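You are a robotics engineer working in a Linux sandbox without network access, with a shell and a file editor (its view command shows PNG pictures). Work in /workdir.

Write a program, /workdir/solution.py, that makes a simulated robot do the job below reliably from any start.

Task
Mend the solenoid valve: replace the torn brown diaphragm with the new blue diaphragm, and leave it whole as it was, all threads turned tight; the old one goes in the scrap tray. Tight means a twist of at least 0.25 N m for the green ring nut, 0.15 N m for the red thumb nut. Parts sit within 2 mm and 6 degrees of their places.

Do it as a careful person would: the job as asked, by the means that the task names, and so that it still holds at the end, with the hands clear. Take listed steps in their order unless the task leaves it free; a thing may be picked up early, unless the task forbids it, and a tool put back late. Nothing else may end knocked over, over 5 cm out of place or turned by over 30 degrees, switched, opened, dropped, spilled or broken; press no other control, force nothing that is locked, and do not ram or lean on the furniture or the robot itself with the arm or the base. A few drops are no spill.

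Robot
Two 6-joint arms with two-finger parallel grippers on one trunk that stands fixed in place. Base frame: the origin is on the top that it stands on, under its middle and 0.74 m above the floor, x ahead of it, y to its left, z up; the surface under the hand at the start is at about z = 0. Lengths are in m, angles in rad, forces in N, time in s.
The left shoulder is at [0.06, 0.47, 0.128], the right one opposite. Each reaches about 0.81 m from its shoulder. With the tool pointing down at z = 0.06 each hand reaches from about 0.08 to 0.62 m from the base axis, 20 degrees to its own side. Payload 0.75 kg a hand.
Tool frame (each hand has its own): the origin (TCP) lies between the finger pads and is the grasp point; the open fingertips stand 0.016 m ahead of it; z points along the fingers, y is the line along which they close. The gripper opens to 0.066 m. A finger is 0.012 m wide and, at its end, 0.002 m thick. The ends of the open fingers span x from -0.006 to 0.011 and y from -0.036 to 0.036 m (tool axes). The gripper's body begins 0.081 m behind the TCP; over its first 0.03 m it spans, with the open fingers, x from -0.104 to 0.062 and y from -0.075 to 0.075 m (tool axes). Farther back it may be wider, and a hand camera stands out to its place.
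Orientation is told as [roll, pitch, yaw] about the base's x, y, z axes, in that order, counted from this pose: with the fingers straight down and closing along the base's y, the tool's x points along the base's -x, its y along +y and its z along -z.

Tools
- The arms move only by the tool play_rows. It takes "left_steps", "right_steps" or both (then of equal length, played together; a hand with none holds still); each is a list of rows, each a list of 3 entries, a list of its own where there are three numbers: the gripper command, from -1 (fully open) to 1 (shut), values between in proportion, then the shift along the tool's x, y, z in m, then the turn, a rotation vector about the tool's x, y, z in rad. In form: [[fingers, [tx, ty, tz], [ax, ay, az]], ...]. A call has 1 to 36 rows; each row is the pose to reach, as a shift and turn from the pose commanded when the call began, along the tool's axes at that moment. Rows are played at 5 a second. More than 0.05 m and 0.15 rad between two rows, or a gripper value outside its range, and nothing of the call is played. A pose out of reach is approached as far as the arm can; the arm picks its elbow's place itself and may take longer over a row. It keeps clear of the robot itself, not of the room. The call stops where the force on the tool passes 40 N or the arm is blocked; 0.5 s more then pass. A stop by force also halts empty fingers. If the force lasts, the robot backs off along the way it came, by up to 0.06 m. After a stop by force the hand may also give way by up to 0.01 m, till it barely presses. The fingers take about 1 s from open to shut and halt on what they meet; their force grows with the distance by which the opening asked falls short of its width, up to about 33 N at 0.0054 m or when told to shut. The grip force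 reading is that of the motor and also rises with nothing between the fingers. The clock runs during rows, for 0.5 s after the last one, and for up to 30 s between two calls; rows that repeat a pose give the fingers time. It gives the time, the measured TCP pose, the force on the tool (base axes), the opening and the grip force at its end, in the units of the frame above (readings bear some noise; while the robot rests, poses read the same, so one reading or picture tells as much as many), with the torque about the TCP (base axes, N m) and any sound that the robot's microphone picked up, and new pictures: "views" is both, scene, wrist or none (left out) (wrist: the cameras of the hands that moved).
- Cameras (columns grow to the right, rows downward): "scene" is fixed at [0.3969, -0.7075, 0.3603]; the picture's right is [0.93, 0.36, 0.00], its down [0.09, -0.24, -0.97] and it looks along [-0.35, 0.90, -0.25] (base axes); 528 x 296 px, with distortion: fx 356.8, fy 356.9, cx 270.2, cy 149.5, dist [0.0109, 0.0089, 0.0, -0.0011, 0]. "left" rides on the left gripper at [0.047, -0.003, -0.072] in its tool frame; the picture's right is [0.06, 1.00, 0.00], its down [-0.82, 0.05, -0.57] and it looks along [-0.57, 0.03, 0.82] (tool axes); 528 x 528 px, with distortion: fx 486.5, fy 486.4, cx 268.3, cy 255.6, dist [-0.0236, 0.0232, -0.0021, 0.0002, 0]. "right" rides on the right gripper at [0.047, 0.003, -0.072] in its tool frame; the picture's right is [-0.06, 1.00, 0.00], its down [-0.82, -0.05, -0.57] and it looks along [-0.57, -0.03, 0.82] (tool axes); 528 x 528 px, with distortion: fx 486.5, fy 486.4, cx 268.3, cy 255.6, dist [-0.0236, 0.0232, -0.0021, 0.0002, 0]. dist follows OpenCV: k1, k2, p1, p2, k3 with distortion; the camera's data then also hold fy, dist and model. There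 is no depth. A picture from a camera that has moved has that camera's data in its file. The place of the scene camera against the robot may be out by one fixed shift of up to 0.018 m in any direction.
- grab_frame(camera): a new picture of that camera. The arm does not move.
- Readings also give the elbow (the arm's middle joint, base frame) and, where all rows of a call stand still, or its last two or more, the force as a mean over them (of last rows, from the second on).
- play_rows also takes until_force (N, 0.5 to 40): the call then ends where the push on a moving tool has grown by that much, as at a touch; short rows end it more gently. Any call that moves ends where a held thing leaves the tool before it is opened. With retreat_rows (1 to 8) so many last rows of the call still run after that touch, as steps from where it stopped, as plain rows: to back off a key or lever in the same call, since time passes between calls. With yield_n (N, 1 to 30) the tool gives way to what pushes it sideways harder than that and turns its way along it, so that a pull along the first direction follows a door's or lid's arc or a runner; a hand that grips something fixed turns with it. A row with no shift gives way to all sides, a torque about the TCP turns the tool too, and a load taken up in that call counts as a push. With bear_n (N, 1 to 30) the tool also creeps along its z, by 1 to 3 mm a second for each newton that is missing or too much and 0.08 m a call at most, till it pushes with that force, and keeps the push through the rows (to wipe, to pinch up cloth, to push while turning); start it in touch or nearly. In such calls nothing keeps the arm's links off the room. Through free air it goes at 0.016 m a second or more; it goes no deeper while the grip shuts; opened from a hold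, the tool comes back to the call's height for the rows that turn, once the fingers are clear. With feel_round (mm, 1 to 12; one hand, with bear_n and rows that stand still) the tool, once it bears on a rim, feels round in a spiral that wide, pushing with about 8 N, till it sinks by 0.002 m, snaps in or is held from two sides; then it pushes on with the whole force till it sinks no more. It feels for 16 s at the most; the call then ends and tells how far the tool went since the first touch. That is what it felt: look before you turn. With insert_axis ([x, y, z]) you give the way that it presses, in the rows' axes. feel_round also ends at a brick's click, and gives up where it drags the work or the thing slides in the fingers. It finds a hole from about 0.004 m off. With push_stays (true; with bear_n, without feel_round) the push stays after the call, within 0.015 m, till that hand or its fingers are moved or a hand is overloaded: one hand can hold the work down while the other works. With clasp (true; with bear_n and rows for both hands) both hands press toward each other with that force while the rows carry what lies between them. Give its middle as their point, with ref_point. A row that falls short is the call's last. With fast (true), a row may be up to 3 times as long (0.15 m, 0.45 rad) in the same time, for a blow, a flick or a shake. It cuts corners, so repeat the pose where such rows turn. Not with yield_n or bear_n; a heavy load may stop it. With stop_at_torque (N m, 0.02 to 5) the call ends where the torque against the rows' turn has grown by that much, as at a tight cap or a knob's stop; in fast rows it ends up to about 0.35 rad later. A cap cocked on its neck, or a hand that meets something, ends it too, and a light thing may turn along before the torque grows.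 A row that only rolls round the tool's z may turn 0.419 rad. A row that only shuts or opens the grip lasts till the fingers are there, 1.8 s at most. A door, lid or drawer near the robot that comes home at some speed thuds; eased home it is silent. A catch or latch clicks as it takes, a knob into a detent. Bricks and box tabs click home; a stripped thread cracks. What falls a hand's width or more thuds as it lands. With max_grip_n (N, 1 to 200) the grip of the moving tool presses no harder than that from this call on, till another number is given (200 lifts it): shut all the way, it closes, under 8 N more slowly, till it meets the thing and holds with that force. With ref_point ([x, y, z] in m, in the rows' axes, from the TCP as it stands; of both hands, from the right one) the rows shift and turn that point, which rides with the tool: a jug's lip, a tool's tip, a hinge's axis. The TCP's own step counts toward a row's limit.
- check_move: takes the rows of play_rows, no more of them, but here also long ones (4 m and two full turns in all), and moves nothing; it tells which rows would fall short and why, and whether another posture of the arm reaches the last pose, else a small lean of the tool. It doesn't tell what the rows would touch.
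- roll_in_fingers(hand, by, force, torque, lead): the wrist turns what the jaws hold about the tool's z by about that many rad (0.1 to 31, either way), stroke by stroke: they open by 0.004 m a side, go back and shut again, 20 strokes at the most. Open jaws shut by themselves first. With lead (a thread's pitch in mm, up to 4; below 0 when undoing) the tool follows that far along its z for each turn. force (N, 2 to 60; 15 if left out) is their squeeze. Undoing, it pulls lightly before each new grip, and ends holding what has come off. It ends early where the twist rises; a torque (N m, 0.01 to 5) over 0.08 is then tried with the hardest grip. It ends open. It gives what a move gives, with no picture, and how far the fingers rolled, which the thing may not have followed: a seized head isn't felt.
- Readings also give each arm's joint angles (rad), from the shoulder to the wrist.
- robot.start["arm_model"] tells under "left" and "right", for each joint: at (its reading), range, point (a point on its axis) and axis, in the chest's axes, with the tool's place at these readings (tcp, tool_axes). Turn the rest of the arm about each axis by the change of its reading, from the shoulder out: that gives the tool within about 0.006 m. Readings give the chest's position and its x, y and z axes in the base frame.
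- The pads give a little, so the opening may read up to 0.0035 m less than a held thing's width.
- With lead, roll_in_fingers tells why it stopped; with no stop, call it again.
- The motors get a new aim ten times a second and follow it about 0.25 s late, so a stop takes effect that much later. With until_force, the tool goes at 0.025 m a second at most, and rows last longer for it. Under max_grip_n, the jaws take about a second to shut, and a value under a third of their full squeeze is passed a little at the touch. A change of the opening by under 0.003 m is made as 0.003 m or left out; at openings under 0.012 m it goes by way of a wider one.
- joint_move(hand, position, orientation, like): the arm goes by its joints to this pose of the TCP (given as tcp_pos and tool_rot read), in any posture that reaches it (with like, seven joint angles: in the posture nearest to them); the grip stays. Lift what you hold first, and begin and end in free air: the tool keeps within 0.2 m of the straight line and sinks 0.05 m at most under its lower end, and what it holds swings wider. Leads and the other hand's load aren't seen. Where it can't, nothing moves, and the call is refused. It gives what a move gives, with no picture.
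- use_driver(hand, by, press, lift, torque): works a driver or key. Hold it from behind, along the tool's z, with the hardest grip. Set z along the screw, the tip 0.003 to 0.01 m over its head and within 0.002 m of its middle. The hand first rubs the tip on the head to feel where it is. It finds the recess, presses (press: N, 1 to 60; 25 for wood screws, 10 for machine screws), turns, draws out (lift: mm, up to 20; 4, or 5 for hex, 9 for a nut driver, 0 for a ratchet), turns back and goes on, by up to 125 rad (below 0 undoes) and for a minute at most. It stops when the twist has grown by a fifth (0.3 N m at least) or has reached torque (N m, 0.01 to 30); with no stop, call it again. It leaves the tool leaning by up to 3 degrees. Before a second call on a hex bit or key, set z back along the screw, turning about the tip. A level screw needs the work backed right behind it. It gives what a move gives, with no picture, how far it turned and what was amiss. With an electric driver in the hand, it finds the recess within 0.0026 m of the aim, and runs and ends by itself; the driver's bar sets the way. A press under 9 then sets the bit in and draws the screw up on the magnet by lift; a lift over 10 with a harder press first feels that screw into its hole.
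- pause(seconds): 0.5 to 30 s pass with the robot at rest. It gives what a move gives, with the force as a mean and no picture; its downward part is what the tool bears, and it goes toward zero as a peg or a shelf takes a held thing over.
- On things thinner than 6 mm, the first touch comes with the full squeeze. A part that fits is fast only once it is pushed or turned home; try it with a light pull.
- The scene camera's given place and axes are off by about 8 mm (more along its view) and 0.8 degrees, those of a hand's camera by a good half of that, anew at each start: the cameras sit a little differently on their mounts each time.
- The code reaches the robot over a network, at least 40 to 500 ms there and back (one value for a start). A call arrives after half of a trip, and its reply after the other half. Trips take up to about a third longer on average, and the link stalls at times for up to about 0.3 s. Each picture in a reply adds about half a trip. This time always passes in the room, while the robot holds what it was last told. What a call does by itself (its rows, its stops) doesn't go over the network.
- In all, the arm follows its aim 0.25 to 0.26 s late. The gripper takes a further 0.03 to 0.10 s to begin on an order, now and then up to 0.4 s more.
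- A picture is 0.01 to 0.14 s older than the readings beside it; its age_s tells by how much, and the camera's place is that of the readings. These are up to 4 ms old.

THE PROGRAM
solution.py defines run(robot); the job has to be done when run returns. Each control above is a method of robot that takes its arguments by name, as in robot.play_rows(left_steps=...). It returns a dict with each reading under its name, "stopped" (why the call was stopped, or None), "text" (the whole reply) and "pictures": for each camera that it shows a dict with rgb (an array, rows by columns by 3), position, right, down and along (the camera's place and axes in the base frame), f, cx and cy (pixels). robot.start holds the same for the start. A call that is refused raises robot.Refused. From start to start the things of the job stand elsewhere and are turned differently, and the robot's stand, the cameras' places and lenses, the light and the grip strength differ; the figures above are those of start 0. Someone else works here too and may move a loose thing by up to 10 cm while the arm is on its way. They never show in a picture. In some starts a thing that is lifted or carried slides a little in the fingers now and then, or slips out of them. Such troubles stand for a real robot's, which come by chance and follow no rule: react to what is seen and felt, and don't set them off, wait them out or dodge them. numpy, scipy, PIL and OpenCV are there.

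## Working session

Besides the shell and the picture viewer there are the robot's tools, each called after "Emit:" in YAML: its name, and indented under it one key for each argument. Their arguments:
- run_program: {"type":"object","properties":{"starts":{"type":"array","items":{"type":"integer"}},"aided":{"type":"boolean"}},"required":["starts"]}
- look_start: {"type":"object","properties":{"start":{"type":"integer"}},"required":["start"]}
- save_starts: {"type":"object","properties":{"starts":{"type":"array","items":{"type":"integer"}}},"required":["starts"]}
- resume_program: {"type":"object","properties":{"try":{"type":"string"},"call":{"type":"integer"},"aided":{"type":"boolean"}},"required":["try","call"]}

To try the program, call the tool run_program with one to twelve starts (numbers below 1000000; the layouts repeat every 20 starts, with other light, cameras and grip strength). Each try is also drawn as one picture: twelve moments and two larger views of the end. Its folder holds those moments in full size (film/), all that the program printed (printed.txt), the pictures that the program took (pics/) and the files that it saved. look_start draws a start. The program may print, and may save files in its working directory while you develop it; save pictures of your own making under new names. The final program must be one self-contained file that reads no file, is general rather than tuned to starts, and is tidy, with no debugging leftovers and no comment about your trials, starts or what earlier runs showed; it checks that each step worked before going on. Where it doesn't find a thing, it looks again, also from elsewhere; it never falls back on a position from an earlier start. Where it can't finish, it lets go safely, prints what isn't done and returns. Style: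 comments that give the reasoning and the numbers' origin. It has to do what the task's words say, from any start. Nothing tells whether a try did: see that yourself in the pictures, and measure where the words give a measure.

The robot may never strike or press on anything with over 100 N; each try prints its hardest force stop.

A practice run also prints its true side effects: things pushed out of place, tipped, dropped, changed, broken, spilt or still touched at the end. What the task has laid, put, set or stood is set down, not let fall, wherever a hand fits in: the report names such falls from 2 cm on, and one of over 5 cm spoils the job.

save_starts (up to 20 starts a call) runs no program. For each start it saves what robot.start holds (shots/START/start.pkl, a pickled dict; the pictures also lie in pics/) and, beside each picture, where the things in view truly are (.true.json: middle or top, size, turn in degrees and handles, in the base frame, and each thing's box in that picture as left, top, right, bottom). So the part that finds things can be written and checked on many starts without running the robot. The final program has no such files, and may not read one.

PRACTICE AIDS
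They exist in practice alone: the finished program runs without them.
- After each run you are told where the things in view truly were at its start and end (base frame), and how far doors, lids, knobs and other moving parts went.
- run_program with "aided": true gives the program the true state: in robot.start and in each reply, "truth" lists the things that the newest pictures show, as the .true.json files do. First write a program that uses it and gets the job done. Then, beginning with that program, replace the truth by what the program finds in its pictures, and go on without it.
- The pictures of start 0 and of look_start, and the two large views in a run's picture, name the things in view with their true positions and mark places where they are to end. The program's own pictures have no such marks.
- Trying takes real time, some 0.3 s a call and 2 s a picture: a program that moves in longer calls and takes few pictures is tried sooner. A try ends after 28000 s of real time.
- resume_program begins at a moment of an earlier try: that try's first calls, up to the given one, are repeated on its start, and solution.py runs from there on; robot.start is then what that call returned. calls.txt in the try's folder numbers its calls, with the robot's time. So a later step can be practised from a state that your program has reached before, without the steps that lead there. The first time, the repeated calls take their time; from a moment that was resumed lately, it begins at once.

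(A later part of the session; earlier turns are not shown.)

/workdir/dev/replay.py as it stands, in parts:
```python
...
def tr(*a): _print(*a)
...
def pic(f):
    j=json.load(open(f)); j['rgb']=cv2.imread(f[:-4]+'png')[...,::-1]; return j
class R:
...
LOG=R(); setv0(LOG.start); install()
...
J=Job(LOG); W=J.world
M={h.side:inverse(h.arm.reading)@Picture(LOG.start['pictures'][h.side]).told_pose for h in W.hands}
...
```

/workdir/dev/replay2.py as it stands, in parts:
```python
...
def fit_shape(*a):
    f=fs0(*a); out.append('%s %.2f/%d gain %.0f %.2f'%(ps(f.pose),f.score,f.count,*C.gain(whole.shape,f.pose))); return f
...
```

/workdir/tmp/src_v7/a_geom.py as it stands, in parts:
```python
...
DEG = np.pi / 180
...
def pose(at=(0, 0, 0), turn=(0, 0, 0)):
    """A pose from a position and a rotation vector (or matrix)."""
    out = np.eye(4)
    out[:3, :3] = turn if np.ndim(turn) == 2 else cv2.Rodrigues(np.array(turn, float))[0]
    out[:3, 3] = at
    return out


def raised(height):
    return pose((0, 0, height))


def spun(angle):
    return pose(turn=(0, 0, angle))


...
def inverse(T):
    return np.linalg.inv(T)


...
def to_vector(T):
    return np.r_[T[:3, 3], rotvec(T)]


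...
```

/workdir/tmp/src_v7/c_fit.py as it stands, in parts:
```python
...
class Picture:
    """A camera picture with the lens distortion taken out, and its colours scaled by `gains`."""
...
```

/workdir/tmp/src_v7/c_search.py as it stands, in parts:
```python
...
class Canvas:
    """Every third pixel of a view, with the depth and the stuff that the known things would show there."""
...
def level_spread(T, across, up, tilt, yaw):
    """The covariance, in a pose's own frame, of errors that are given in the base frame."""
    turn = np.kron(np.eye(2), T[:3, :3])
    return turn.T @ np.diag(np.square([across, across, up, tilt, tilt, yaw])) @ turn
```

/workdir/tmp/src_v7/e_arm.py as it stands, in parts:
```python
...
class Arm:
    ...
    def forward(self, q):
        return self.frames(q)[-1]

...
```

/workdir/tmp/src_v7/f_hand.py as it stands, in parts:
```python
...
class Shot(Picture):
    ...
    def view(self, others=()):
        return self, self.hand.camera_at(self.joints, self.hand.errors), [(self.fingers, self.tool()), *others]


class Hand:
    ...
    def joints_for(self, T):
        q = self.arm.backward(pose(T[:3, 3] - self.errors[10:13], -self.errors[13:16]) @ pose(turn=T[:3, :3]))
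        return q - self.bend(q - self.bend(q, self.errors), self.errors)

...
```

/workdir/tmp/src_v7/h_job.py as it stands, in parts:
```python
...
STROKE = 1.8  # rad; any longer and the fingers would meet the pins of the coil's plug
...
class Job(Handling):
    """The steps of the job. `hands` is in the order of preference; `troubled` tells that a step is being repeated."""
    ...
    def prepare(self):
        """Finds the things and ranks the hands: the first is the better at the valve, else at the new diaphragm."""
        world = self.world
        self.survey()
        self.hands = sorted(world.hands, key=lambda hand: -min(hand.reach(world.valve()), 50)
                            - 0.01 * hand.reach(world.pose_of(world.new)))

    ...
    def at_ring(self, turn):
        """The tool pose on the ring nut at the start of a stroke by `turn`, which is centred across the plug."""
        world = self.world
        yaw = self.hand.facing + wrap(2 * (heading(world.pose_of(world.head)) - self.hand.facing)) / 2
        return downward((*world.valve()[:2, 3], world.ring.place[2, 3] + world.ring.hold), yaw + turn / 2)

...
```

```bash
cd /workdir && cat src/c_fit.py src/c_search.py src/d_models.py; cat dev/replay.py dev/replay2.py
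```

```text
# ----------------------------------------------------------------------------
# Fitting shapes to the edges in a picture
# ----------------------------------------------------------------------------

def tone(rgb):
    """Log brightness and two log colour ratios. Colour counts more: shadows don't change it."""
    r, g, b = np.moveaxis(np.log(rgb + 10.0), -1, 0)
    return np.stack([(r + g + b) / 3, 1.6 * (r - g), 1.6 * ((r + g) / 2 - b)], -1)


class Picture:
    """A camera picture with the lens distortion taken out, and its colours scaled by `gains`."""

    def __init__(self, data, gains=1.0):
        self.focal = np.array([data["f"], data.get("fy", data["f"])])
        self.centre = np.array([data["cx"], data["cy"]])
        lens = np.array([[self.focal[0], 0, self.centre[0]], [0, self.focal[1], self.centre[1]], [0, 0, 1]])
        rgb = np.ascontiguousarray(np.asarray(data["rgb"]) * gains, np.float32)
        self.size = np.array(rgb.shape[1::-1])
        maps = cv2.initUndistortRectifyMap(lens, np.array(data.get("dist", np.zeros(5)), float), None, lens,
                                           rgb.shape[1::-1], cv2.CV_32FC1)
        rgb = cv2.remap(rgb, *maps, cv2.INTER_LINEAR, borderMode=cv2.BORDER_REPLICATE)
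        self.rgb = cv2.GaussianBlur(rgb, (0, 0), 0.7)
        self.usable = np.pad(np.ones(self.size[::-1] - 8, bool), 4)
        self.told_pose = pose(1000 * np.array(data["position"]), np.c_[data["right"], data["down"], data["along"]])

    def project(self, points):
        return points[..., :2] / np.maximum(points[..., 2:], 1.0) * self.focal + self.centre

    def rays(self, pixels):
        flat = (np.asarray(pixels) - self.centre) / self.focal
        return np.concatenate([flat, np.ones_like(flat[..., :1])], -1)

    def inside(self, pixels):
        x, y = np.moveaxis(np.clip(np.rint(pixels), 0, self.size - 1).astype(int), -1, 0)
        return self.usable[y, x]

    def sample(self, pixels):
        """The colours at an array (rows, columns, 2) of pixel positions."""
        return cv2.remap(self.rgb, pixels.astype(np.float32), None, cv2.INTER_LINEAR,
                         borderMode=cv2.BORDER_REPLICATE)


class Edges:
    """A shape's visible edge points, and across each of them the colour steps that may be its image."""

    def __init__(self, picture, shape, T, others, reach):
        points, tangents = shape.outline(inverse(T)[:3, 3])
        seen = apply(T, points)
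        pixels = picture.project(seen)
        # One point to a cell of 3 pixels: closer ones would only repeat the same pixels.
        keep = np.flatnonzero(picture.inside(pixels) & (seen[:, 2] > 15))
        scene = [(shape, T)] + others
        keep = keep[cast(scene, picture.rays(pixels[keep]))[0] > seen[keep, 2] - 0.4]
        keep = keep[np.unique((pixels[keep] // 3) @ [1, 1000], return_index=True)[1]]
        along = unit(picture.project(seen[keep] + 0.1 * tangents[keep] @ T[:3, :3].T) - pixels[keep])
        across = along[:, ::-1] * [1, -1]
        # An edge is of use where two stuffs meet, each at least 2.5 pixels wide.
        probes = pixels[keep] + np.array([-2.5, -0.6, 0.6, 2.5])[:, None, None] * across
        stuff = cast(scene, picture.rays(probes.reshape(-1, 2)))[1].reshape(4, -1)
        table, wire, matte, white, wood = ((stuff[1:3] == STUFF[name]).any(0)[:, None]
                                           for name in ("table", "wire", "matte", "white", "wood"))
        # Where the brightness may step either way, mostly the colour counts: beside the spring's shiny ribs,
        # between the ground and what is grey or shaded white, and where the board's shadow may lie.
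        scale = np.select([wire, (matte | white) & table, (matte | white | table) & wood],
                          [(0.08, 1.6, 1.6), (0.4, 1.6, 1.6), (0.25, 1, 1)], 1)
        step = scale * (tone(PALETTE[stuff[2]]) - tone(PALETTE[stuff[1]]))
        use = (stuff[0] == stuff[1]) & (stuff[2] == stuff[3]) & (np.linalg.norm(step, axis=1) > 0.25)
        self.index, self.across, self.stuff = keep[use], across[use], stuff[1:3, use]
        self.pixels, self.points, self.count = pixels[self.index], points[self.index], int(use.sum())
        # How far each point's image moves across its edge, for a small motion in the shape's own frame.
        x = seen[self.index]
        pull = self.across * picture.focal / x[:, 2:]
        pull = np.c_[pull, -(pull * x[:, :2]).sum(1) / x[:, 2]] @ T[:3, :3]
        self.jacobian = np.c_[pull, np.cross(self.points, pull)]
        self.offset = self.weight = np.zeros((0, 2 * reach + 1))
        if self.count:
            self.scan(picture, along[use], step[use], scale[use, None], reach)

    def scan(self, picture, along, step, scale, reach):
        span = np.arange(-reach - 3, reach + 4)
        line = self.pixels[:, None] + span[:, None] * self.across[:, None]
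        rgb = sum(picture.sample(line + side * along[:, None]) for side in (-1.2, 0, 1.2)) / 3
        tones = scale * tone(rgb)
        profile = np.where(scale[..., 2:] > 1, tones, rgb)
        slope = np.linalg.norm(profile[:, 3:-1] - profile[:, 1:-3], axis=2)
        before, here, after = slope[:, :-2], slope[:, 1:-1], slope[:, 2:]
        peak = (here > before) & (here >= after) & picture.inside(line[:, 3:-3])
        self.offset = span[3:-3] + np.where(peak, (after - before) / (2 * (2 * here - before - after) + 1e-6), 0)
        found = (tones[:, 5:-1] + tones[:, 6:] - tones[:, :-6] - tones[:, 1:-5]) / 2
        agree = (found * unit(step)[:, None]).sum(2)
        strength = np.clip(agree / (0.4 * np.linalg.norm(step, axis=1)[:, None]), 0, 1)
        self.weight = peak * strength ** 2 * (agree / (np.linalg.norm(found, axis=2) + 1e-6)) ** 2


class Fit:
    """A fitted pose; `score` is the share of its `count` edge points that lie on a matching step."""

    def __init__(self, T, information, score, count):
        self.pose, self.information, self.score, self.count = T, information, score, count

    def good(self, score=0.5, count=25):
        return self.score >= score and self.count >= count


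def fit_shape(shape, guess, spread, views, reaches, start=None):
    """Moves a shape from `guess` until its edges lie on those in the pictures.

    `spread` tells how far off the guess may be, in the shape's own frame: six standard deviations, or a
    covariance. Each view is (picture, camera pose, [(other shape, pose), ...]). There is one round for
    each of `reaches`, the pixels searched to either side of an edge. The first begins at `start`, if given.
    """
    spread = np.asarray(spread, float)
    root = np.diag(spread + 1e-7) if spread.ndim == 1 else np.linalg.cholesky(spread + 1e-12 * np.eye(6))
    random = np.random.default_rng(0)
    state = np.zeros(6) if start is None else np.linalg.solve(root, to_vector(inverse(guess) @ start))
    for reach in reaches:
        T = guess @ from_vector(root @ state)
        found = [Edges(picture, shape, inverse(camera) @ T, [(s, inverse(camera) @ P) for s, P in others], reach)
                 for picture, camera, others in views]
        jacobian, offset, weight = (np.vstack([getattr(e, name) for e in found])
                                    for name in ("jacobian", "offset", "weight"))
        if len(weight) < 8:
            return Fit(T, np.zeros((6, 6)), 0.0, len(weight))
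        J, move = jacobian @ root, np.zeros(6)
        # A wide search holds many false steps, so the pose that suits the most points is first sought by trial.
        rows = np.arange(len(J))[::len(J) // 200 + 1, None]
        for width, blur in ((1.0, reach / 5), (0.4, reach / 8), (0.15, reach / 12)) if reach > 6 else ():
            merit = gaussian_filter1d(maximum_filter1d(weight, int(blur) * 2 + 1), blur, mode="constant")
            merit = np.pad(merit, ((0, 0), (1, 1)))
            trials = move[:, None] + width * random.normal(size=(6, 1500)) * (np.arange(1500) > 0)
            places = np.clip(np.rint(J[rows[:, 0]] @ trials).astype(int) + reach + 1, 0, 2 * reach + 2)
            total = merit[rows, places].mean(0) - 0.002 * ((state[:, None] + trials) ** 2).sum(0)
            move = trials[:, total.argmax()]
        for blur in np.geomspace(max(2.0, reach / 6), 0.8, 8):
            miss = offset - (J @ move)[:, None]
            share = weight * np.exp(-0.5 * (miss / blur) ** 2)
            share /= share.sum(1, keepdims=True) + 0.15
            # Neighbouring points err alike (blur, shading), so each counts as if it were good to 1.5 pixels.
            trust = share.sum(1) / 1.5 ** 2
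            move = move + np.linalg.solve(J.T @ (J * trust[:, None]) + np.eye(6),
                                          J.T @ (share * miss).sum(1) / 1.5 ** 2 - state - move)
        state = np.linalg.solve(root, to_vector(inverse(guess) @ T @ from_vector(root @ move)))
    matched = ((weight > 0.25) & (abs(offset - (J @ move)[:, None]) < 1.6)).any(1)
    return Fit(guess @ from_vector(root @ state), jacobian.T @ (jacobian * trust[:, None]),
               float(matched.mean()), len(matched))


# ----------------------------------------------------------------------------
# Finding a thing anywhere in a picture
# ----------------------------------------------------------------------------

def likeness(tones, stuff):
    """How well tones suit a stuff, from 0 to 1. Shade changes the brightness much, and strong colours a little."""
    ideal = tone(PALETTE[stuff])
    leeway = 0.08 + 0.3 * np.linalg.norm(ideal[..., 1:], axis=-1) * (stuff != STUFF["table"])
    off = tones - ideal
    return np.exp(-0.5 * ((off[..., 0] / 0.5) ** 2 + (off[..., 1] ** 2 + off[..., 2] ** 2) / leeway ** 2))


class Canvas:
    """Every third pixel of a view, with the depth and the stuff that the known things would show there."""

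    def __init__(self, view):
        self.view = view
        picture, self.camera, others = view
        self.tones = tone(cv2.blur(picture.rgb, (3, 3))[1::3, 1::3])
        self.rays = picture.rays(np.stack(np.meshgrid(*(np.arange(1, n, 3) for n in picture.size)), -1))
        found = cast([(shape, inverse(self.camera) @ T) for shape, T in others], self.rays.reshape(-1, 3))
        self.depth, self.stuff = (values.reshape(self.rays.shape[:2]) for values in found)
        self.explained = likeness(self.tones, self.stuff)

    def ignore(self, stuff):
        """Lets all of one colour count as something known that stands in front."""
        picture = self.view[0]
        mask = grown(likeness(tone(picture.rgb), stuff) > 0.3, 2)
        picture.usable &= ~mask
        self.depth[mask[1::3, 1::3]], self.explained[mask[1::3, 1::3]] = 0, 1

    def ground(self, rays, height=0.0):
        """Where rays meet a level plane."""
        rays = rays @ self.camera[:3, :3].T
        return self.camera[:3, 3] + rays * (height - self.camera[2, 3]) / np.minimum(rays[..., 2:], -0.01)

    def gain(self, shape, T):
        """How much better the picture is explained with a shape in it: the sum and the mean over its pixels."""
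        T = inverse(self.camera) @ T
        points = apply(T, shape.points)
        points = points / np.maximum(points[:, 2:], 1.0)
        near = ((self.rays >= points.min(0) - 0.02) & (self.rays <= points.max(0) + 0.02)).all(-1)
        depth, stuff = cast([(shape, T)], self.rays[near])
        covered = depth < self.depth[near]
        gain = (likeness(self.tones[near], stuff) - self.explained[near])[covered]
        # A real thing has the table or known things around it; the leaflet's pictures of the parts have not.
        if len(gain) < 10 or covered.all() or self.explained[near][~covered].mean() < 0.3:
            return 0.0, 0.0
        return gain.sum(), gain.mean()

    def search(self, thing, floor=lambda point: 0.0, turns=(np.eye(4),), sway=0.03):
        """The best fit of a thing at rest, or None.

        `floor(point)` is the height it would lie on. It is turned about the upright from one of `turns`,
        give or take `sway`.
        """
        unexplained = (likeness(self.tones, thing.colour) > self.explained + 0.3) & (self.stuff != STUFF["finger"])
        rays = [self.rays[patch].mean(0) for patch in patches(unexplained)[:6]]
        best, merit = None, 0.0
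        for turn in turns:
            turn = turn @ raised(-thing.heart)
            low = lowest(turn, thing.shape.points)
            hearts = [self.ground(ray, floor(self.ground(ray, -low)) - low) for ray in rays]
            poses = [pose(heart, (0, 0, yaw * DEG)) @ turn for heart in hearts for yaw in range(0, 360, 15)]
            guesses = [(*self.gain(thing.shape, T), T) for T in poses]
            for _, _, T in sorted((g for g in guesses if g[1] > 0.05), key=lambda g: -g[0] * g[1])[:3]:
                fit = fit_shape(thing.shape, T, level_spread(T, 3 + thing.radius / 15, 4, sway, 0.12), [self.view],
                                (30, 12, 4))
                total, mean = self.gain(thing.shape, fit.pose)
                if fit.good(0.6, 30) and mean > 0.3 and fit.score * total > merit:
                    best, merit = fit, fit.score * total
        return best

    def search_spring(self, floor):
        """The pose of the spring, or None.

        Its shiny wire may be anything from black to white, so it is sought as a lone, rough patch without
        colour on coloured ground. On its side it shows straight stripes across its axis, upright curved ones.
        """
        down, right = np.gradient(tone(self.view[0].rgb)[..., 0])
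        stripes = (right + 1j * down) ** 2
        rough, stripes = (uniform_filter(values, 3)[1::3, 1::3] for values in (abs(stripes), stripes))
        coloured = np.linalg.norm(tone(PALETTE)[:, 1:], axis=1)[self.stuff] > 0.18
        grey = (np.linalg.norm(self.tones[..., 1:] - [0.03, -0.02], axis=-1) < 0.15) & ~grown(~coloured, 2)
        best, merit = None, 0.45
        for patch in patches(grown(~grown(~binary_fill_holes(grown(grey, 1)), 2), 1)):
            ray, grain = self.rays[patch].mean(0), stripes[patch].mean() / rough[patch].mean()
            height = floor(self.ground(ray, 9)) + 9
            middle = self.ground(ray, height)
            # An even patch is 3.5 standard deviations wide. The spring measures 17.5 by 19 mm; of a lying one
            # only the middle half is dense enough to look grey.
            sides = 3.5 * np.sqrt(abs(np.linalg.eigvalsh(np.cov(self.rays[patch].T[:2]))))
            narrow, wide = sides * apply(inverse(self.camera), middle)[2]
            alone = self.explained[grown(patch, 6) & ~grown(patch, 2)].mean()
            wiry = rough[patch].mean() > 0.08 ** 2 and abs(grain) < 0.95
            if narrow > 6 and 12 < wide < 27 and wiry and alone > merit:
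                angle = np.angle(grain) / 2
                x, y, _ = self.ground(ray + 0.01 * np.array([np.cos(angle), np.sin(angle), 0]), height) - middle
                tilt = np.pi / 2 if abs(grain) > 0.5 else 0
                best, merit = pose(middle, (0, 0, np.arctan2(y, x))) @ pitched(tilt) @ raised(-9), alone
        return best


def grown(mask, cells):
    return binary_dilation(mask, np.ones((2 * cells + 1,) * 2))


def patches(mask):
    """The connected patches of a mask, the largest first, without specks."""
    mask = cv2.blur(mask.astype(np.float32), (3, 3)) > 0.5
    labels = cv2.connectedComponents(mask.astype(np.uint8))[1]
    sizes = np.bincount(labels[mask])
    return [labels == i for i in np.argsort(-sizes) if sizes[i] >= 10]


def level_spread(T, across, up, tilt, yaw):
    """The covariance, in a pose's own frame, of errors that are given in the base frame."""
    turn = np.kron(np.eye(2), T[:3, :3])
    return turn.T @ np.diag(np.square([across, across, up, tilt, tilt, yaw])) @ turn


# ----------------------------------------------------------------------------
# The things of the job. Their sizes are measured by triangulation in hand
# camera pictures. The valve's frame stands on the table under the valve's
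# axis, with x along the pipe to the side of the coil's plug.
# ----------------------------------------------------------------------------

# The thumb nut is gripped with the TCP this high over the head's foot, and the opening then reads this much.
THUMB_NUT_HOLD, THUMB_NUT_WIDTH = 81.5, 23.4
# The undone ring nut's height over the head's foot: hanging on its flange, or standing on the body's thread.
RING_HANGING, RING_ON_THREAD = -5, 4


def make_bench():
    """The board with the pipe and the valve's body: all that never moves."""
    shape = Shape(2.0)
    # The board's foot blends into its own shadow, so only its upper edges are used.
    shape.box("rim", (-139.6, 139.6), (-49.6, 49.6), (0, 11.9), edges=False)
    shape.box("wood", (-139.6, 139.6), (-49.6, 49.6), (11.9, 12))
    shape.box("paper", (-50, 50), (-47.9, -31.9), (12.1, 12.2))
    for side in (-1, 1):
        pipe = pose((0, 0, 32.1), (0, side * np.pi / 2, 0))
        union = [[(side * x, 16.9 * np.cos(a), 32.1 + 16.9 * np.sin(a)) for a in np.arange(6) * np.pi / 3]
                 for x in (44, 55.9)]
        clamp = (side * 82.1, side * 97.8)
        shape.lathe("black", [(12.9, 20), (12.9, 44)], pipe)
        shape.block("black", *union)
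        shape.lathe("white", [(10.7, 55.9), (10.7, 112), (13.45, 112), (13.45, 133.7), (0, 133.7)], pipe)
        shape.box("steel", clamp, (-31.7, 31.7), (12, 13.6))
        shape.box("steel", clamp, (-12.5, 12.5), (12, 32), edges=False)
        shape.lathe("steel", [(0, 82.1), (12, 82.1), (12, 97.8), (0, 97.8)], pipe, edges=False)
    shape.lathe("black", [(20, 12), (24.3, 17)], edges=False)
    return shape.lathe("black", [(24.3, 17), (24.3, 52.8), (26.2, 52.8), (26.2, 64), (23, 64), (23, 58), (0, 58)])


def make_fingers(width):
    """Both fingers in the tool's frame: wedges that meet only at their tips."""
    shape = Shape(0.7)
    for side in (-1, 1):
        tip, root, knuckle = ([(x, side * (width / 2 + y), z) for x, y, z in corners] for corners in (
            [(-1.85, -0.15, 14.65), (8, 0, 15), (8, 1.55, 15), (-1.85, 1.55, 14.65)],
            [(-29.55, 7.6, -61), (18.15, 5.2, -37), (18.15, 24.8, -37), (-29.55, 30, -61)],
            [(-30, 8, -75), (26, 7, -48), (26, 30, -48), (-30, 30, -75)]))
        shape.block("finger", tip, root, edges=False).block("finger", root, knuckle, edges=False)
        shape.line(tip[0], root[0]).line(tip[2], root[2]).line(tip[0], tip[1]).line(tip[1], tip[2])
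    return shape


class Thing:
    """Something to look for. Its frame stands on its axis, at its foot.

    It is told by the `colour` that lies about the height `heart`. `place` is its pose in the valve's frame,
    or None while it is in a hand or not found.
    """

    def __init__(self, name, shape, colour, heart):
        self.name, self.shape, self.colour, self.heart = name, shape, STUFF[colour], heart
        self.radius, self.height = np.hypot(*shape.points.T[:2]).max(), shape.points[:, 2].max()
        self.place, self.fallen = None, []


class Part(Thing):
    """A part of the valve. Its foot sits at the height `seat`, and first meets what guides it there at `entry`.

    It is gripped with the TCP `hold` above its foot, and the opening then reads `width`. After a fall it
    may lie at one of the (tilt, roll) in `fallen`; from the tilt `rights` it drops back on its foot.
    """

    def __init__(self, *looks, seat, entry, width, hold, fallen=(), rights=0):
        super().__init__(*looks)
        self.seat, self.entry, self.width, self.hold, self.rights = seat, entry, width, hold, rights * DEG
        self.fallen = [pitched(tilt * DEG) @ spun(roll * DEG) for tilt, roll in fallen]


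def make_ring():
    shape = Shape().lathe("green", [(26, 0), (29.6, 0), (29.6, 16), (28.1, 17.5), (20.1, 17.5), (20.1, 14)])
    return Part("green ring nut", shape, "green", 12, seat=56, entry=65, width=59.5, hold=19)


def make_head():
    """Bonnet, coil and thumb nut, which stay screwed together."""
    shape = Shape().lathe("grey", [(22, 0), (22, 3), (26, 3), (26, 9), (20, 9), (20, 31.5), (16.7, 36), (0, 36)])
    shape.lathe("black", [(16.43, 36), (16.43, 62.5), (5, 62.5)]).box("black", (12, 28.6), (-8.7, 8.7), (40.7, 58.5))
    shape.lathe("yellow", [(16.6, 40.7), (16.6, 56.9)], spun(np.pi), arc=1.75)
    shape.lathe("red", [(12.27, 62.5), (12.27, 71.5), (11.7, 74.7), (0, 75.5)])
    return Part("valve head", shape, "red", 70, seat=61, entry=69, width=30.5, hold=59,
                fallen=[(138, 0), *((110, roll) for roll in range(60, 301, 60))], rights=8)


def make_spring():
    shape = Shape(0.6).lathe("wire", [(8.8, 19.1), (8.6, 0.4), (7, 1.5), (7.1, 19.1)])
    shape.lathe("matte", [(7.1, 19.15), (8.8, 19.15)], edges=False)
    return Part("spring", shape, "wire", 9.5, seat=74.2, entry=84, width=16.3, hold=20, rights=3)


def make_plate():
    shape = Shape(0.6).lathe("white", [(6.65, 0), (17, 0), (17, 2.2), (10.7, 2.2), (10.7, 12.4), (6.65, 12.4)])
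    shape.lathe("matte", [(6.65, 12.4), (6.65, 0)], edges=False)
    return Part("white backing plate", shape, "white", 1.5, seat=61, entry=84, width=19.2, hold=22,
                fallen=[(122, 0), (180, 0)], rights=62)


def make_diaphragm(name, colour):
    shape = Shape(0.7).lathe(colour, [(0, 0), (22.1, 0), (22.1, 2.7), (6, 2.7), (6, 23.3), (4.5, 25.6), (0, 25.6)])
    return Part(name, shape, colour, 1.5, seat=58, entry=64, width=9, hold=23,
                fallen=[(128, 0)], rights=42)


def make_tray():
    shape = Shape(2.0).box("red", (-60, 60), (-55, 55), (0, 4))
    for side in (-1, 1):
        shape.box("red", (side * 57, side * 60), (-55, 55), (4, 35))
        shape.box("red", (-60, 60), (side * 52, side * 55), (4, 35))
    return Thing("scrap tray", shape, "red", 18)


"replay.py run tracedrun : feeds a run's saved pictures through the survey and the first look at the ring"
import os,sys,glob,json
os.chdir('/workdir/tmp')
exec(''.join(open(f).read() for f in sorted(glob.glob('/workdir/src/*.py')))+open('/workdir/dev/trace.py').read())
def tr(*a): _print(*a)
d=glob.glob('/workdir/runs/'+sys.argv[1]+'*')[0]
def pic(f):
    j=json.load(open(f)); j['rgb']=cv2.imread(f[:-4]+'png')[...,::-1]; return j
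class R:
    start=pickle.load(open(glob.glob('/workdir/runs/'+sys.argv[2]+'*')[0]+'/log.pkl','rb'))[2]
    fs=[f for f in sorted(glob.glob(d+'/pics/*.json')) if '/000' not in f]
    n=0; last={}; t=0
    def grab_frame(s,camera):
        f=s.fs.pop(0); assert camera in f,(camera,f); p=pic(f); s.n=int(f.split('/')[-1][:3])
        h=[h for h in J.world.hands if h.side==camera][0]
        T=Picture(p).told_pose@inverse(M[camera]); T[:3,:3]=Rotation.from_matrix(T[:3,:3]).as_matrix()
        h.arm.joints=h.arm.aim=h.arm.backward(T)
        return dict(pictures={camera:p})
LOG=R(); setv0(LOG.start); install()
for s in ('left','right'): LOG.start['pictures'][s]=pic(d+'/pics/000_%s.json'%s)
Arm.call=lambda *a,**k:None
J=Job(LOG); W=J.world
M={h.side:inverse(h.arm.reading)@Picture(LOG.start['pictures'][h.side]).told_pose for h in W.hands}
for h in W.hands: tr(h.side,'mount',to_vector(h.mount@inverse(M[h.side])))
J.prepare(); tr('gains',[h.gains for h in W.hands],W.state[:3]); tr(W.hands[0].errors)
Hand.settle=lambda *a:None
for i in range(2):
    try: J.straddle_ring(-STROKE)
    except Trouble as e: tr(e)
"replay.py run tracedrun : feeds a run's saved pictures through the survey and the first look at the ring"
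import os,sys,glob,json
os.chdir('/workdir/tmp')
exec(''.join(open(f).read() for f in sorted(glob.glob('/workdir/src/*.py')))+open('/workdir/dev/trace.py').read())
def tr(*a): _print(*a)
d=glob.glob('/workdir/runs/'+sys.argv[1]+'*')[0]
def pic(f):
    j=json.load(open(f)); j['rgb']=cv2.imread(f[:-4]+'png')[...,::-1]; return j
class R:
    start=pickle.load(open(glob.glob('/workdir/runs/'+sys.argv[2]+'*')[0]+'/log.pkl','rb'))[2]
    fs=[f for f in sorted(glob.glob(d+'/pics/*.json')) if '/000' not in f]
    n=0; last={}; t=0
    def grab_frame(s,camera):
        f=s.fs.pop(0); assert camera in f,(camera,f); p=pic(f); s.n=int(f.split('/')[-1][:3])
        h=[h for h in J.world.hands if h.side==camera][0]
        T=Picture(p).told_pose@inverse(M[camera]); T[:3,:3]=Rotation.from_matrix(T[:3,:3]).as_matrix()
        h.arm.joints=h.arm.aim=h.arm.backward(T)
        return dict(pictures={camera:p})
LOG=R(); setv0(LOG.start); install()
for s in ('left','right'): LOG.start['pictures'][s]=pic(d+'/pics/000_%s.json'%s)
Arm.call=lambda *a,**k:None
J=Job(LOG); W=J.world
M={h.side:inverse(h.arm.reading)@Picture(LOG.start['pictures'][h.side]).told_pose for h in W.hands}
for h in W.hands: tr(h.side,'mount',to_vector(h.mount@inverse(M[h.side])))
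whole = Thing("valve", joined([(W.bench, np.eye(4)), (W.ring.shape, W.ring.place),(W.head.shape, W.head.place)]), "green", 68)
shots=J.sweep(FIRST_VIEWS); fs0=fit_shape
def fit_shape(*a):
    f=fs0(*a); out.append('%s %.2f/%d gain %.0f %.2f'%(ps(f.pose),f.score,f.count,*C.gain(whole.shape,f.pose))); return f
rng=np.random.default_rng(0)
for s in shots:
    q=s.joints
    for k in range(3):
        out=[]; s.joints=q+rng.normal(size=6)*2e-4*k; C=Canvas(s.view()); f=C.search(whole)
        if k==0 or any(float(o.split()[0])>300 for o in out): tr(s.n,f and ps(f.pose),'|',' | '.join(out))
cv2.imwrite('/workdir/tmp/a.png',np.vstack([np.hstack([cv2.putText(cv2.resize(s.rgb[::-1,::-1,::-1].clip(0,255).astype(np.uint8),(260,260)),str(s.n),(2,14),0,.5,(0,255,255)) for s in shots[i:i+5]]) for i in (0,5)]))
```

```bash
cd /workdir && cat dev/trace.py; cat src/f_hand.py; python3 dev/replay.py 071_start70537 072 2>&1 | tail -40
```

```text
import pickle,os,time,traceback,sys
np.set_printoptions(precision=2,suppress=True,linewidth=220)
TR=open('trace.txt','w')
def tr(*a): print(*a,file=TR,flush=True)
_print=print
def print(*a,**k):
    if 'file' in k: return _print(*a,**k)
    tr('PRINT',*a)
class Log:
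    def __init__(s,robot):
        s.r=robot; s.start=robot.start; s.Refused=robot.Refused; s.f=open('log.pkl','wb'); s.n=0; s.last=robot.start; s.t=0
        pickle.dump(('start',{},robot.start),s.f); s.f.flush()
    def __getattr__(s,name):
        if name.startswith('__'): raise AttributeError(name)
        def f(**k):
            o=getattr(s.r,name)(**k)
            s.n+=1; s.last=o; s.t=o.get('time_s',s.t)
            pickle.dump((name,k,o),s.f); s.f.flush()
            if o.get('stopped'): tr('STOPPED',s.n,o['stopped'])
            extra=[l for l in o['text'].split('\n') if not l.startswith(('time_s','left_','right_','chest','taken','pictures','left joints','right joints','stops so','stopped'))]
            if extra: tr('TEXT',s.n,extra)
            return o
        return f
TN={'valve head':'bonnet','spring':'spring'}
def true_of(name):
    for t in LOG.last.get('truth',[]):
        if TN.get(name,name) in t['name'] and t.get('centre') is not None:
            return 'TRUE %d %d foot %d yaw %d tilt %s'%(round(t['centre'][0]*1e3),round(t['centre'][1]*1e3),round(t['foot_top_z'][0]*1e3),t['yaw'],t.get('tilt'))
    return ''
def ps(T): return '%.1f %.1f %.1f yaw %.0f lean %.1f'%(*T[:3,3],heading(T)/DEG,lean(T)/DEG)
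FITS=open('fits.pkl','wb'); LASTFIT=[None]; NFIT=[0]
def install():
    g=globals(); fs=fit_shape
    def plain(s): return s.__dict__
    def logged(shape,guess,spread,views,reaches,start=None):
        f=fs(shape,guess,spread,views,reaches,start)
        if reaches[0]==40: LASTFIT[1:]=[f.score]
        if reaches[0]!=40 or f.score>LASTFIT[0][0].score+0.2: LASTFIT[0]=(f,shape,guess,spread,views,reaches)
        return f
    g['fit_shape']=logged
    ids={}
    def ref(s):
        if id(s) not in ids: ids[id(s)]=(len(ids),s); pickle.dump(('shape',ids[id(s)][0],plain(s)),FITS)
        return ids[id(s)][0]
    def keep(tag):
        f,shape,guess,spread,views,reaches=LASTFIT[0]; NFIT[0]+=1
        pickle.dump(('fit',NFIT[0],dict(tag=tag,shape=ref(shape),guess=guess,spread=spread,reaches=reaches,pose=f.pose,score=f.score,views=[(p.n,p.hand.side,p.hand.gains,c,[(ref(s),T) for s,T in o]) for p,c,o in views])),FITS); FITS.flush()
        return '#%d %.2f/%d'%(NFIT[0],f.score,f.count)
    si=Shot.__init__
    def init(s,hand): si(s,hand); s.n=LOG.n
    Shot.__init__=init
    def after(cls,name,fn,before=None):
        o=getattr(cls,name,None)
        if o is None: return
        def w(self,*a,**k):
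            if before: before(self,*a,**k)
            r=o(self,*a,**k)
            if fn: fn(self,r,*a,**k)
            return r
        setattr(cls,name,w)
    def cal(W,r,shot,*a):
        f,_,guess=LASTFIT[0][:3]
        if f.count>=40: d=to_vector(inverse(guess)@f.pose); tr(LOG.n,'  cal',shot.hand.side,'' if r else 'REJ',keep('cal'),d[:3].round(1),(d[3:]/DEG).round(1),'valve',W.state[:2].round(1))
    after(World,'calibrate',cal)
    def rel(W,T): return ps(pose(V0[:3,3],(0,0,heading(V0)))@inverse(W.valve())@T)
    after(World,'measure',lambda W,r,t,*a,**k:tr(LOG.n,' measure',t.name,r,keep(t.name),rel(W,LASTFIT[0][0].pose),true_of(t.name)))
    after(Handling,'regard',lambda J,r:J.hand.held and tr(LOG.n,' regard',keep('held'),J.hand.in_hand[:3,3].round(1),(J.hand.in_hand[:2,2]/DEG).round(1),'w %.1f'%J.hand.arm.width,rel(J.world,J.hand.pose()@J.hand.in_hand),true_of(J.hand.held.name),r,'%.2f'%LASTFIT[1]))
    after(Handling,'press',lambda J,r,goal,*a,**k:tr(LOG.n,' press',r,J.hand.miss(goal).round(1),J.hand.arm.reply[J.hand.side+'_ft_force'],true_of(J.hand.held.name)))
    after(Looking,'find',lambda J,r,t,*a,**k:tr(LOG.n,' found',t.name,rel(J.world,J.world.pose_of(t)),true_of(t.name)))
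    after(Hand,'settle',lambda h,r,goal,*a,**k:tr(LOG.n,' settle',h.miss(goal).round(1)))
    def mark(name):
        def f(J,*a,**k):
            tr(LOG.n,'==',name,*[getattr(x,'name',x) for x in a if not callable(x)],'t',LOG.t,J.hand and J.hand.side,'cpu %.0f'%time.process_time())
            if name not in ('pick','set_down','find','insert'): save(J,'s%d'%LOG.n)
        return f
    for n in ('undo_ring','park','scrap','fit_in','do_up_ring','do_up_thumb_nut','pick','set_down','find','insert','swing_up','tip_up'): after(Job,n,None,mark(n))
def save(J,name):
    W=J.world
    d=dict(state=W.state,cov=W.covariance,bare=W.bare,room=W.room,hand=J.hand and J.hand.side,order=[h.side for h in getattr(J,'hands',[])],places=[t.place for t in W.things],
      hands=[dict(mount=h.mount,last_look=h.last_look,gains=h.gains,in_hand=h.in_hand,held=h.held and W.things.index(h.held),arm={k:v for k,v in h.arm.__dict__.items() if k not in('robot','reply')}) for h in W.hands])
    pickle.dump(d,open('st_'+name+'.pkl','wb'))
def load(robot,run,n):
    global V0
    import glob
    for f in sorted(glob.glob('/workdir/runs/*_'+run.split('_')[-1]+'/log.pkl'))[::-1]:
        robot.start=pickle.load(open(f,'rb'))[2]
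        if robot.start['time_s']==0: break
    setv0(robot.start); J=Job(robot); W=J.world; d=pickle.load(open(run+'/st_s%d.pkl'%n,'rb'))
    W.state[:]=d['state']; W.covariance=d['cov']; W.bare=d['bare']; W.room=d['room']; H={h.side:h for h in W.hands}; J.hand=H.get(d['hand']); J.hands=[H[s] for s in d['order']]
    for t,p in zip(W.things,d['places']): t.place=p
    for h,e in zip(W.hands,d['hands']):
        h.arm.__dict__.update(e.pop('arm')); h.__dict__.update(e); h.held=W.things[e['held']] if e['held'] else None
    if W.ring.place is None: W.slide_ring(W.head,-5 if W.head.place is None else 4 if W.head.place[2,3]>50 else 0)
    return J
V0=np.eye(4)
def setv0(start):
    global V0
    for t in start.get('truth',[]):
        if 'ring' in t['name'] and 'green' in t['name']: V0=pose((t['centre'][0]*1e3,t['centre'][1]*1e3,0),(0,0,t['yaw']*DEG))
def traced(robot,body):
    global LOG
    LOG=Log(robot); setv0(robot.start); install()
    try: body(LOG)
    except Exception as e: tr(traceback.format_exc()); _print('FAILED',LOG.n,repr(e))
    tr('END',LOG.n,LOG.t,'cpu %.0f'%time.process_time())
# ----------------------------------------------------------------------------
# Where the hands truly are
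# ----------------------------------------------------------------------------

BLOCKED = 9  # friction alone leaves a hand up to some 5 mm off its aim; from this far off, something holds it


class Trouble(Exception):
    """A step did not work."""


class Shot(Picture):
    """A hand camera's picture. It keeps the joint angles, so that it gains from later calibration."""

    def __init__(self, hand):
        super().__init__(hand.arm.robot.grab_frame(camera=hand.side)["pictures"][hand.side], hand.gains)
        self.hand, self.joints, self.fingers = hand, hand.arm.joints, make_fingers(hand.arm.width)

    def tool(self):
        return self.hand.pose_at(self.joints, self.hand.errors)

    def view(self, others=()):
        return self, self.hand.camera_at(self.joints, self.hand.errors), [(self.fingers, self.tool()), *others]


class Hand:
    """An arm with its camera, as it truly stands. `errors` is its share of the calibration's state."""

    # Joint offsets (up to 3 degrees); joint sag per m of lever; what these two leave unexplained at the
    # tool (about 1 mm and 0.2 degrees, changing slowly with the posture); and the camera's shift and turn.
    SPREAD = np.r_[[0.03] * 6, 0.02, 0.06, 0.03, 0.06, [0.8] * 3, [0.004] * 3, [0.3] * 3, [0.006] * 3]
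    USUAL = np.r_[[0] * 6, 0, 0.03, 0, -0.08, [0] * 12]

    def __init__(self, robot, side, errors):
        self.side, self.errors, self.arm = side, errors, Arm(robot, side)
        self.facing = -np.sign(self.arm.shoulder[1]) * np.pi / 2
        self.gains, self.last_look = 1.0, self.arm.reading
        self.held, self.in_hand = None, None
        # The fingers are in every picture, and show how the camera really sits on its mount.
        picture = Picture(robot.start["pictures"][side])
        mount = inverse(self.arm.reading) @ picture.told_pose
        fit = fit_shape(make_fingers(self.arm.width), np.eye(4), [4, 3, 5, 0.004, 0.004, 0.004],
                        [(picture, mount, [])], (70, 30, 12, 4))
        self.mount = inverse(fit.pose) @ mount

    def bend(self, q, errors):
        return errors[:6] + np.r_[0, errors[6:10], 0] * self.arm.levers(q)

    def pose_at(self, q, errors):
        T = self.arm.forward(q + self.bend(q, errors))
        return pose(T[:3, 3]) @ from_vector(errors[10:16]) @ pose(turn=T[:3, :3])

    def camera_at(self, q, errors):
        return self.pose_at(q, errors) @ from_vector(errors[16:]) @ self.mount

    def pose(self):
        return self.pose_at(self.arm.joints, self.errors)

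    def aim(self):
        return self.pose_at(self.arm.aim, self.errors)

    def hang(self):
        """How far the fingertips, or what they hold, stand out beyond the TCP."""
        return max(16, apply(self.in_hand, self.held.shape.points)[:, 2].max()) if self.held else 16

    def askew(self):
        """Whether the held part leans too much to be set upright by leaning the hand."""
        return lean(DOWN @ self.in_hand) > 25 * DEG

    def joints_for(self, T):
        q = self.arm.backward(pose(T[:3, 3] - self.errors[10:13], -self.errors[13:16]) @ pose(turn=T[:3, :3]))
        return q - self.bend(q - self.bend(q, self.errors), self.errors)

    def reserve(self, T):
        """By how many mm the arm could stretch beyond a pose; a joint near its limit counts 200 mm a rad."""
        q = self.joints_for(T)
        stretch = np.linalg.norm(apply(T, (0, 0, -HAND)) - self.arm.shoulder)
        play = np.minimum(q - self.arm.limits[:, 0], self.arm.limits[:, 1] - q).min()
        return min(np.linalg.norm(UPPER_ARM) + FOREARM - stretch, 200 * play)

    def reach(self, T):
        """The reserve over a pose, at the height of the valve's top."""
        return self.reserve(downward((*T[:2, 3], 130), self.facing))

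    def viewing(self, point, distance, yaw, elevation):
        """The tool pose from which the camera looks at a point. Fingers down, it looks 55 degrees down."""
        T = spun(yaw) @ pitched(elevation - 55 * DEG) @ DOWN
        return pose(point - apply(T @ self.mount, (0, 0, distance))) @ T

    def overlook(self, out, swing, elevation):
        """A pose above everything on the table, with the camera `out` from the shoulder, swung inward."""
        yaw = np.sign(self.facing) * swing * DEG
        point = np.r_[self.arm.shoulder[:2] + out * np.array([np.cos(yaw), np.sin(yaw)]), 390]
        return self.viewing(point, 0, yaw, elevation * DEG)

    def check(self, stopped):
        """Raises Trouble if a move was stopped or the held part is gone."""
        if self.held and self.arm.width < 1.5:
            part, self.held = self.held, None
            raise Trouble(f"the {part.name} slipped out of the fingers")
        if stopped:
            raise Trouble(stopped)

    def move(self, *goals, speed=150.0):
        """Goes straight from goal to goal at `speed` mm/s, easing in and out."""
        stops = [self.aim(), *goals]
        legs = [to_vector(inverse(a) @ b) for a, b in zip(stops, goals)]
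        # Rows last 0.2 s; a turn of 0.12 rad counts as much as a row's way.
        ends = np.cumsum([0] + [max(np.linalg.norm(leg[:3]) / (0.2 * speed), np.linalg.norm(leg[3:]) / 0.12, 1e-3)
                                for leg in legs])
        rows = int(np.ceil(ends[-1])) + (2 if speed > 30 else 0)
        pace = np.clip(np.minimum(np.arange(rows) + 1.5, rows - np.arange(rows) - 0.4) / 2.5, min(30 / speed, 1), 1)
        path = []
        for at in np.cumsum(pace) / pace.sum() * ends[-1]:
            i = min(np.searchsorted(ends, at) - 1, len(legs) - 1)
            path.append(self.joints_for(blend(stops[i], goals[i], (at - ends[i]) / (ends[i + 1] - ends[i]))))
        stopped = self.arm.follow(path, fast=True)
        # A row that fell short on the way does no harm if the last one was reached.
        self.check(None if stopped == OUT_OF_REACH and np.linalg.norm(self.miss(goals[-1])) < 8 else stopped)

    def shift(self, by, speed=20.0):
        self.move(pose(by) @ self.aim(), speed=speed)

    def miss(self, goal):
        return self.pose()[:3, 3] - goal[:3, 3]

    def settle(self, goal, within=0.8):
        """Comes down on `goal` in stages, each of which takes out part of the miss before it.

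        Joints that keep turning one way have no slack, so this mostly ends within a mm; if not, it starts anew.
        """
        for attempt in range(3):
            if self.aim()[2, 3] < goal[2, 3] + 29 or apart(self.aim(), goal) > 2:
                self.move(raised(30) @ goal, speed=60.0)
            bias = np.zeros(3)
            for height, speed, gain in ((16, 50.0, 0.8), (8, 25.0, 0.6), (4, 25.0, 0.6), (0, 25.0, 0)):
                self.move(pose(bias + height * UP) @ goal, speed=speed)
                miss = self.miss(raised(height) @ goal)
                if miss[2] > 6 + height / 3:
                    raise Trouble("something is in the way")
                bias -= gain * miss
            if max(np.hypot(*miss[:2]), abs(miss[2]) / 2) < within * (1 + attempt / 2):
                return
        if abs(miss).max() > 3:
            raise Trouble("the hand did not get to its place")

    def centre(self, goal):
        """Nudges the hand toward `goal`, where there is no room to settle from above."""
        for _ in range(5):
            miss = self.miss(goal)
            if np.hypot(*miss[:2]) < 0.8 and abs(miss[2]) < 1.5:
                break
            if min(abs(miss).max(), abs(self.miss(self.aim())).max()) > BLOCKED:
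                raise Trouble("something is in the way")
            self.shift(-0.7 * np.clip(miss, -4, 4))

    def open_to(self, width, force=200):
        """Sets the opening, and the most that the grip may press; 200 N stands for no limit."""
        self.arm.grip = float(np.clip(1 - 2 * width / FULL_OPENING, -1, 1))
        self.arm.play([self.arm.command] * (2 if force == 200 else 6), max_grip_n=force)

    def shut_on(self, part):
        """Shuts the fingers. Tells whether they stop at the part's width, give or take the 3.5 mm of the pads."""
        self.open_to(0)
        return abs(self.arm.width - part.width) <= 3.5


left mount [-3.5  -4.21 -1.18 -0.    0.    0.  ]
right mount [-0.69  4.16  0.57 -0.01  0.    0.01]
31   cal left  #1 0.92/585 [-0.1 -0.1  1.7] [ 2.6  1.7 -0. ] valve [250.2  97.7]
31   cal left  #2 0.87/433 [ 0.7 -0.7  2.4] [ 0.1 -0.1 -0.1] valve [248.7  93.8]
31   cal left  #3 0.92/646 [-0.9  1.  -0.6] [-0.   0.1  0. ] valve [247.6  94.4]
31   cal right  #4 0.89/625 [ 3.4  8.9 -3.3] [ 1.2 -1.9  2.3] valve [256.4  99.9]
31   cal right  #5 0.94/377 [ 3.3 -2.  -0.8] [ 0.1 -0.   0. ] valve [253.3  99. ]
gains [array([1.14, 1.15, 1.16]), array([1.1 , 1.13, 1.15])] [253.26  99.04  -1.57]
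[-0.02 -0.01 -0.    0.05 -0.01 -0.01  0.01  0.02 -0.   -0.07 -0.04  0.24 -0.15 -0.    0.   -0.    0.03  0.01  0.02  0.   -0.    0.  ]
36   cal left  #6 0.96/125 [-0.6 -0.5 -0.9] [-0.1  0.1 -0.1] valve [253.4  98.9]
39   cal left  #7 0.90/400 [-0.4 -1.4  0.6] [-0.2  0.2 -0.1] valve [253.4  98.5]
42   cal left  #8 0.83/311 [-0.5 -0.5  0.3] [ 0.1  0.  -0.1] valve [253.2  98.4]
42  measure green ring nut True #9 0.80/310 250.0 99.8 55.6 yaw -90 lean 0.6 
50   cal left  #10 0.95/82 [-0.2  0.7 -0.4] [ 0.  0. -0.] valve [253.3  98.4]
53   cal left  #11 0.89/434 [ 0.4 -0.4  0.7] [-0.1 -0.   0. ] valve [253.3  98.2]
55   cal left  #12 0.82/308 [-0.5 -0.5  0.1] [ 0.   0.1 -0.1] valve [253.3  98.1]
55  measure green ring nut True #13 0.72/308 250.0 99.8 55.8 yaw -90 lean 1.0 
```

```bash
cd /workdir && python3 dev/replay2.py 071_start70537 072 2>&1 | tail -40; cat src/a_geom.py | sed -n 1,99p
```

```text
left mount [-3.5  -4.21 -1.18 -0.    0.    0.  ]
right mount [-0.69  4.16  0.57 -0.01  0.    0.01]
7 None | 
10 273.7 112.6 1.5 yaw -89 lean 3.1 | 273.7 112.6 1.5 yaw -89 lean 3.1 0.93/582 gain 2446 0.72 | 274.2 112.3 1.1 yaw 91 lean 3.1 0.74/529 gain 2230 0.66 | 273.7 112.6 1.6 yaw -89 lean 3.1 0.89/579 gain 2446 0.72
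12 268.8 110.9 5.9 yaw -89 lean 3.0 | 268.8 110.9 5.9 yaw -89 lean 3.0 0.88/433 gain 2076 0.65 | 270.5 110.3 3.4 yaw 90 lean 3.0 0.73/417 gain 1958 0.62 | 270.5 110.3 3.4 yaw 90 lean 3.0 0.74/421 gain 1958 0.62
15 263.8 114.9 -3.2 yaw -89 lean 3.1 | 263.8 114.9 -3.2 yaw -89 lean 3.1 0.92/643 gain 3276 0.76 | 263.8 114.9 -3.1 yaw 91 lean 3.1 0.75/658 gain 2934 0.68 | 263.8 114.9 -3.2 yaw -89 lean 3.1 0.92/654 gain 3276 0.76
17 None | 266.8 144.3 -12.7 yaw -74 lean 0.9 0.07/210 gain 295 0.16 | 279.2 151.5 -13.0 yaw 91 lean 1.0 0.24/251 gain -261 -0.11
21 None | 
24 None | 253.2 53.2 -8.4 yaw -88 lean 1.8 0.25/358 gain 412 0.20 | 254.4 54.0 -9.8 yaw 92 lean 2.5 0.24/335 gain 366 0.18
26 256.4 90.9 -3.4 yaw -89 lean 2.2 | 256.4 90.9 -3.3 yaw -89 lean 2.2 0.89/626 gain 2527 0.74 | 256.8 91.1 -3.6 yaw 91 lean 2.3 0.75/640 gain 2350 0.69 | 256.4 90.9 -3.4 yaw -89 lean 2.2 0.89/626 gain 2527 0.74
29 248.8 84.7 -10.0 yaw -89 lean 2.2 | 248.8 84.7 -10.0 yaw -89 lean 2.2 0.93/380 gain 1581 0.76 | 248.8 84.8 -10.0 yaw 91 lean 2.2 0.84/381 gain 1451 0.70
31 None | 
"""Mends the solenoid valve: the torn diaphragm goes in the scrap tray, and the new one in its place.

The ring nut is undone, and bonnet, coil and thumb nut come off in one piece with it (the "head"). Spring and
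backing plate are stood on the table, the diaphragm is changed, all goes back in turn, and both nuts are tightened.

The parts fit to under a mm, while the arms' readings are off by several mm and degrees. So shapes of the things
are fitted to the hand cameras' pictures, and every picture that shows the fixed valve body also calibrates the
arm. Each step checks its result and raises Trouble if it is wrong; it is then begun anew, with a new look.
"""

from itertools import product

import cv2
import numpy as np
from scipy.ndimage import binary_dilation, binary_fill_holes, gaussian_filter1d, maximum_filter1d, uniform_filter
from scipy.spatial import ConvexHull
from scipy.spatial.transform import Rotation

# ----------------------------------------------------------------------------
# Poses. All lengths are in mm (metres appear only in calls to the robot), all
# angles in rad; a pose is a 4 x 4 matrix.
# ----------------------------------------------------------------------------

DEG = np.pi / 180
UP = np.array([0.0, 0.0, 1.0])


def pose(at=(0, 0, 0), turn=(0, 0, 0)):
    """A pose from a position and a rotation vector (or matrix)."""
    out = np.eye(4)
    out[:3, :3] = turn if np.ndim(turn) == 2 else cv2.Rodrigues(np.array(turn, float))[0]
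    out[:3, 3] = at
    return out


def raised(height):
    return pose((0, 0, height))


def spun(angle):
    return pose(turn=(0, 0, angle))


def pitched(angle):
    return pose(turn=(0, angle, 0))


def inverse(T):
    return np.linalg.inv(T)


def apply(T, points):
    return np.asarray(points, float) @ T[:3, :3].T + T[:3, 3]


def lowest(T, points):
    return apply(T, points)[:, 2].min()


def rotvec(R):
    return Rotation.from_matrix(R[:3, :3]).as_rotvec()


def to_vector(T):
    return np.r_[T[:3, 3], rotvec(T)]


def from_vector(v):
    return pose(v[:3], v[3:])


def blend(a, b, share):
    """The pose that lies this share of the straight way from `a` to `b`."""
    return pose(share * (b - a)[:3, 3]) @ a @ pose(turn=share * rotvec(inverse(a) @ b))


def unit(v):
    return v / (np.linalg.norm(v, axis=-1, keepdims=True) + 1e-12)


def wrap(angle):
    return (angle + np.pi) % (2 * np.pi) - np.pi


def heading(T):
    """The direction of a pose's x axis, seen from above."""
    return np.arctan2(T[1, 0], T[0, 0])


def apart(a, b):
    """The distance between two poses, seen from above."""
    return np.linalg.norm(a[:2, 3] - b[:2, 3])


def lean(T):
    """The angle between a pose's z axis and straight up."""
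    return np.arccos(np.clip(T[2, 2], -1, 1))
```

```bash
cd /workdir && sed -n 1,22p dev/replay.py > dev/replay3.py && cat >> dev/replay3.py <<'E'
fs_all=list(R.fs); search0=Canvas.search
for flip in (None,10,12,15,26,29):
    LOG.fs=list(fs_all); J=Job(LOG); W=J.world
    def search(C,thing,*a,**k):
        f=search0(C,thing,*a,**k)
        if f and thing.name=='valve' and C.view[0].n==flip:
            T=f.pose@spun(np.pi); f=fit_shape(thing.shape,T,level_spread(T,12,4,0.03,0.12),[C.view],(12,4))
        return f
    Canvas.search=search
    tr('--- flip',flip)
    try: J.prepare()
    except Exception as e: tr(repr(e)); continue
    J.hand=h=J.hands[0]
    q=h.joints_for(raised(100)@J.at_ring(STROKE))
    told=Picture(pic(LOG.fs[0])).told_pose@inverse(M[h.side])
    v=to_vector(inverse(told)@h.arm.forward(q)); tr('diff to saved pose',h.side,v[:3],v[3:]/DEG)
E
python3 dev/replay3.py 071_start70537 072 2>&1 | tail -60
```

```text
--- flip None
NameError("name 'M' is not defined")
--- flip 10
NameError("name 'M' is not defined")
--- flip 12
NameError("name 'M' is not defined")
--- flip 15
NameError("name 'M' is not defined")
--- flip 26
NameError("name 'M' is not defined")
--- flip 29
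NameError("name 'M' is not defined")
```

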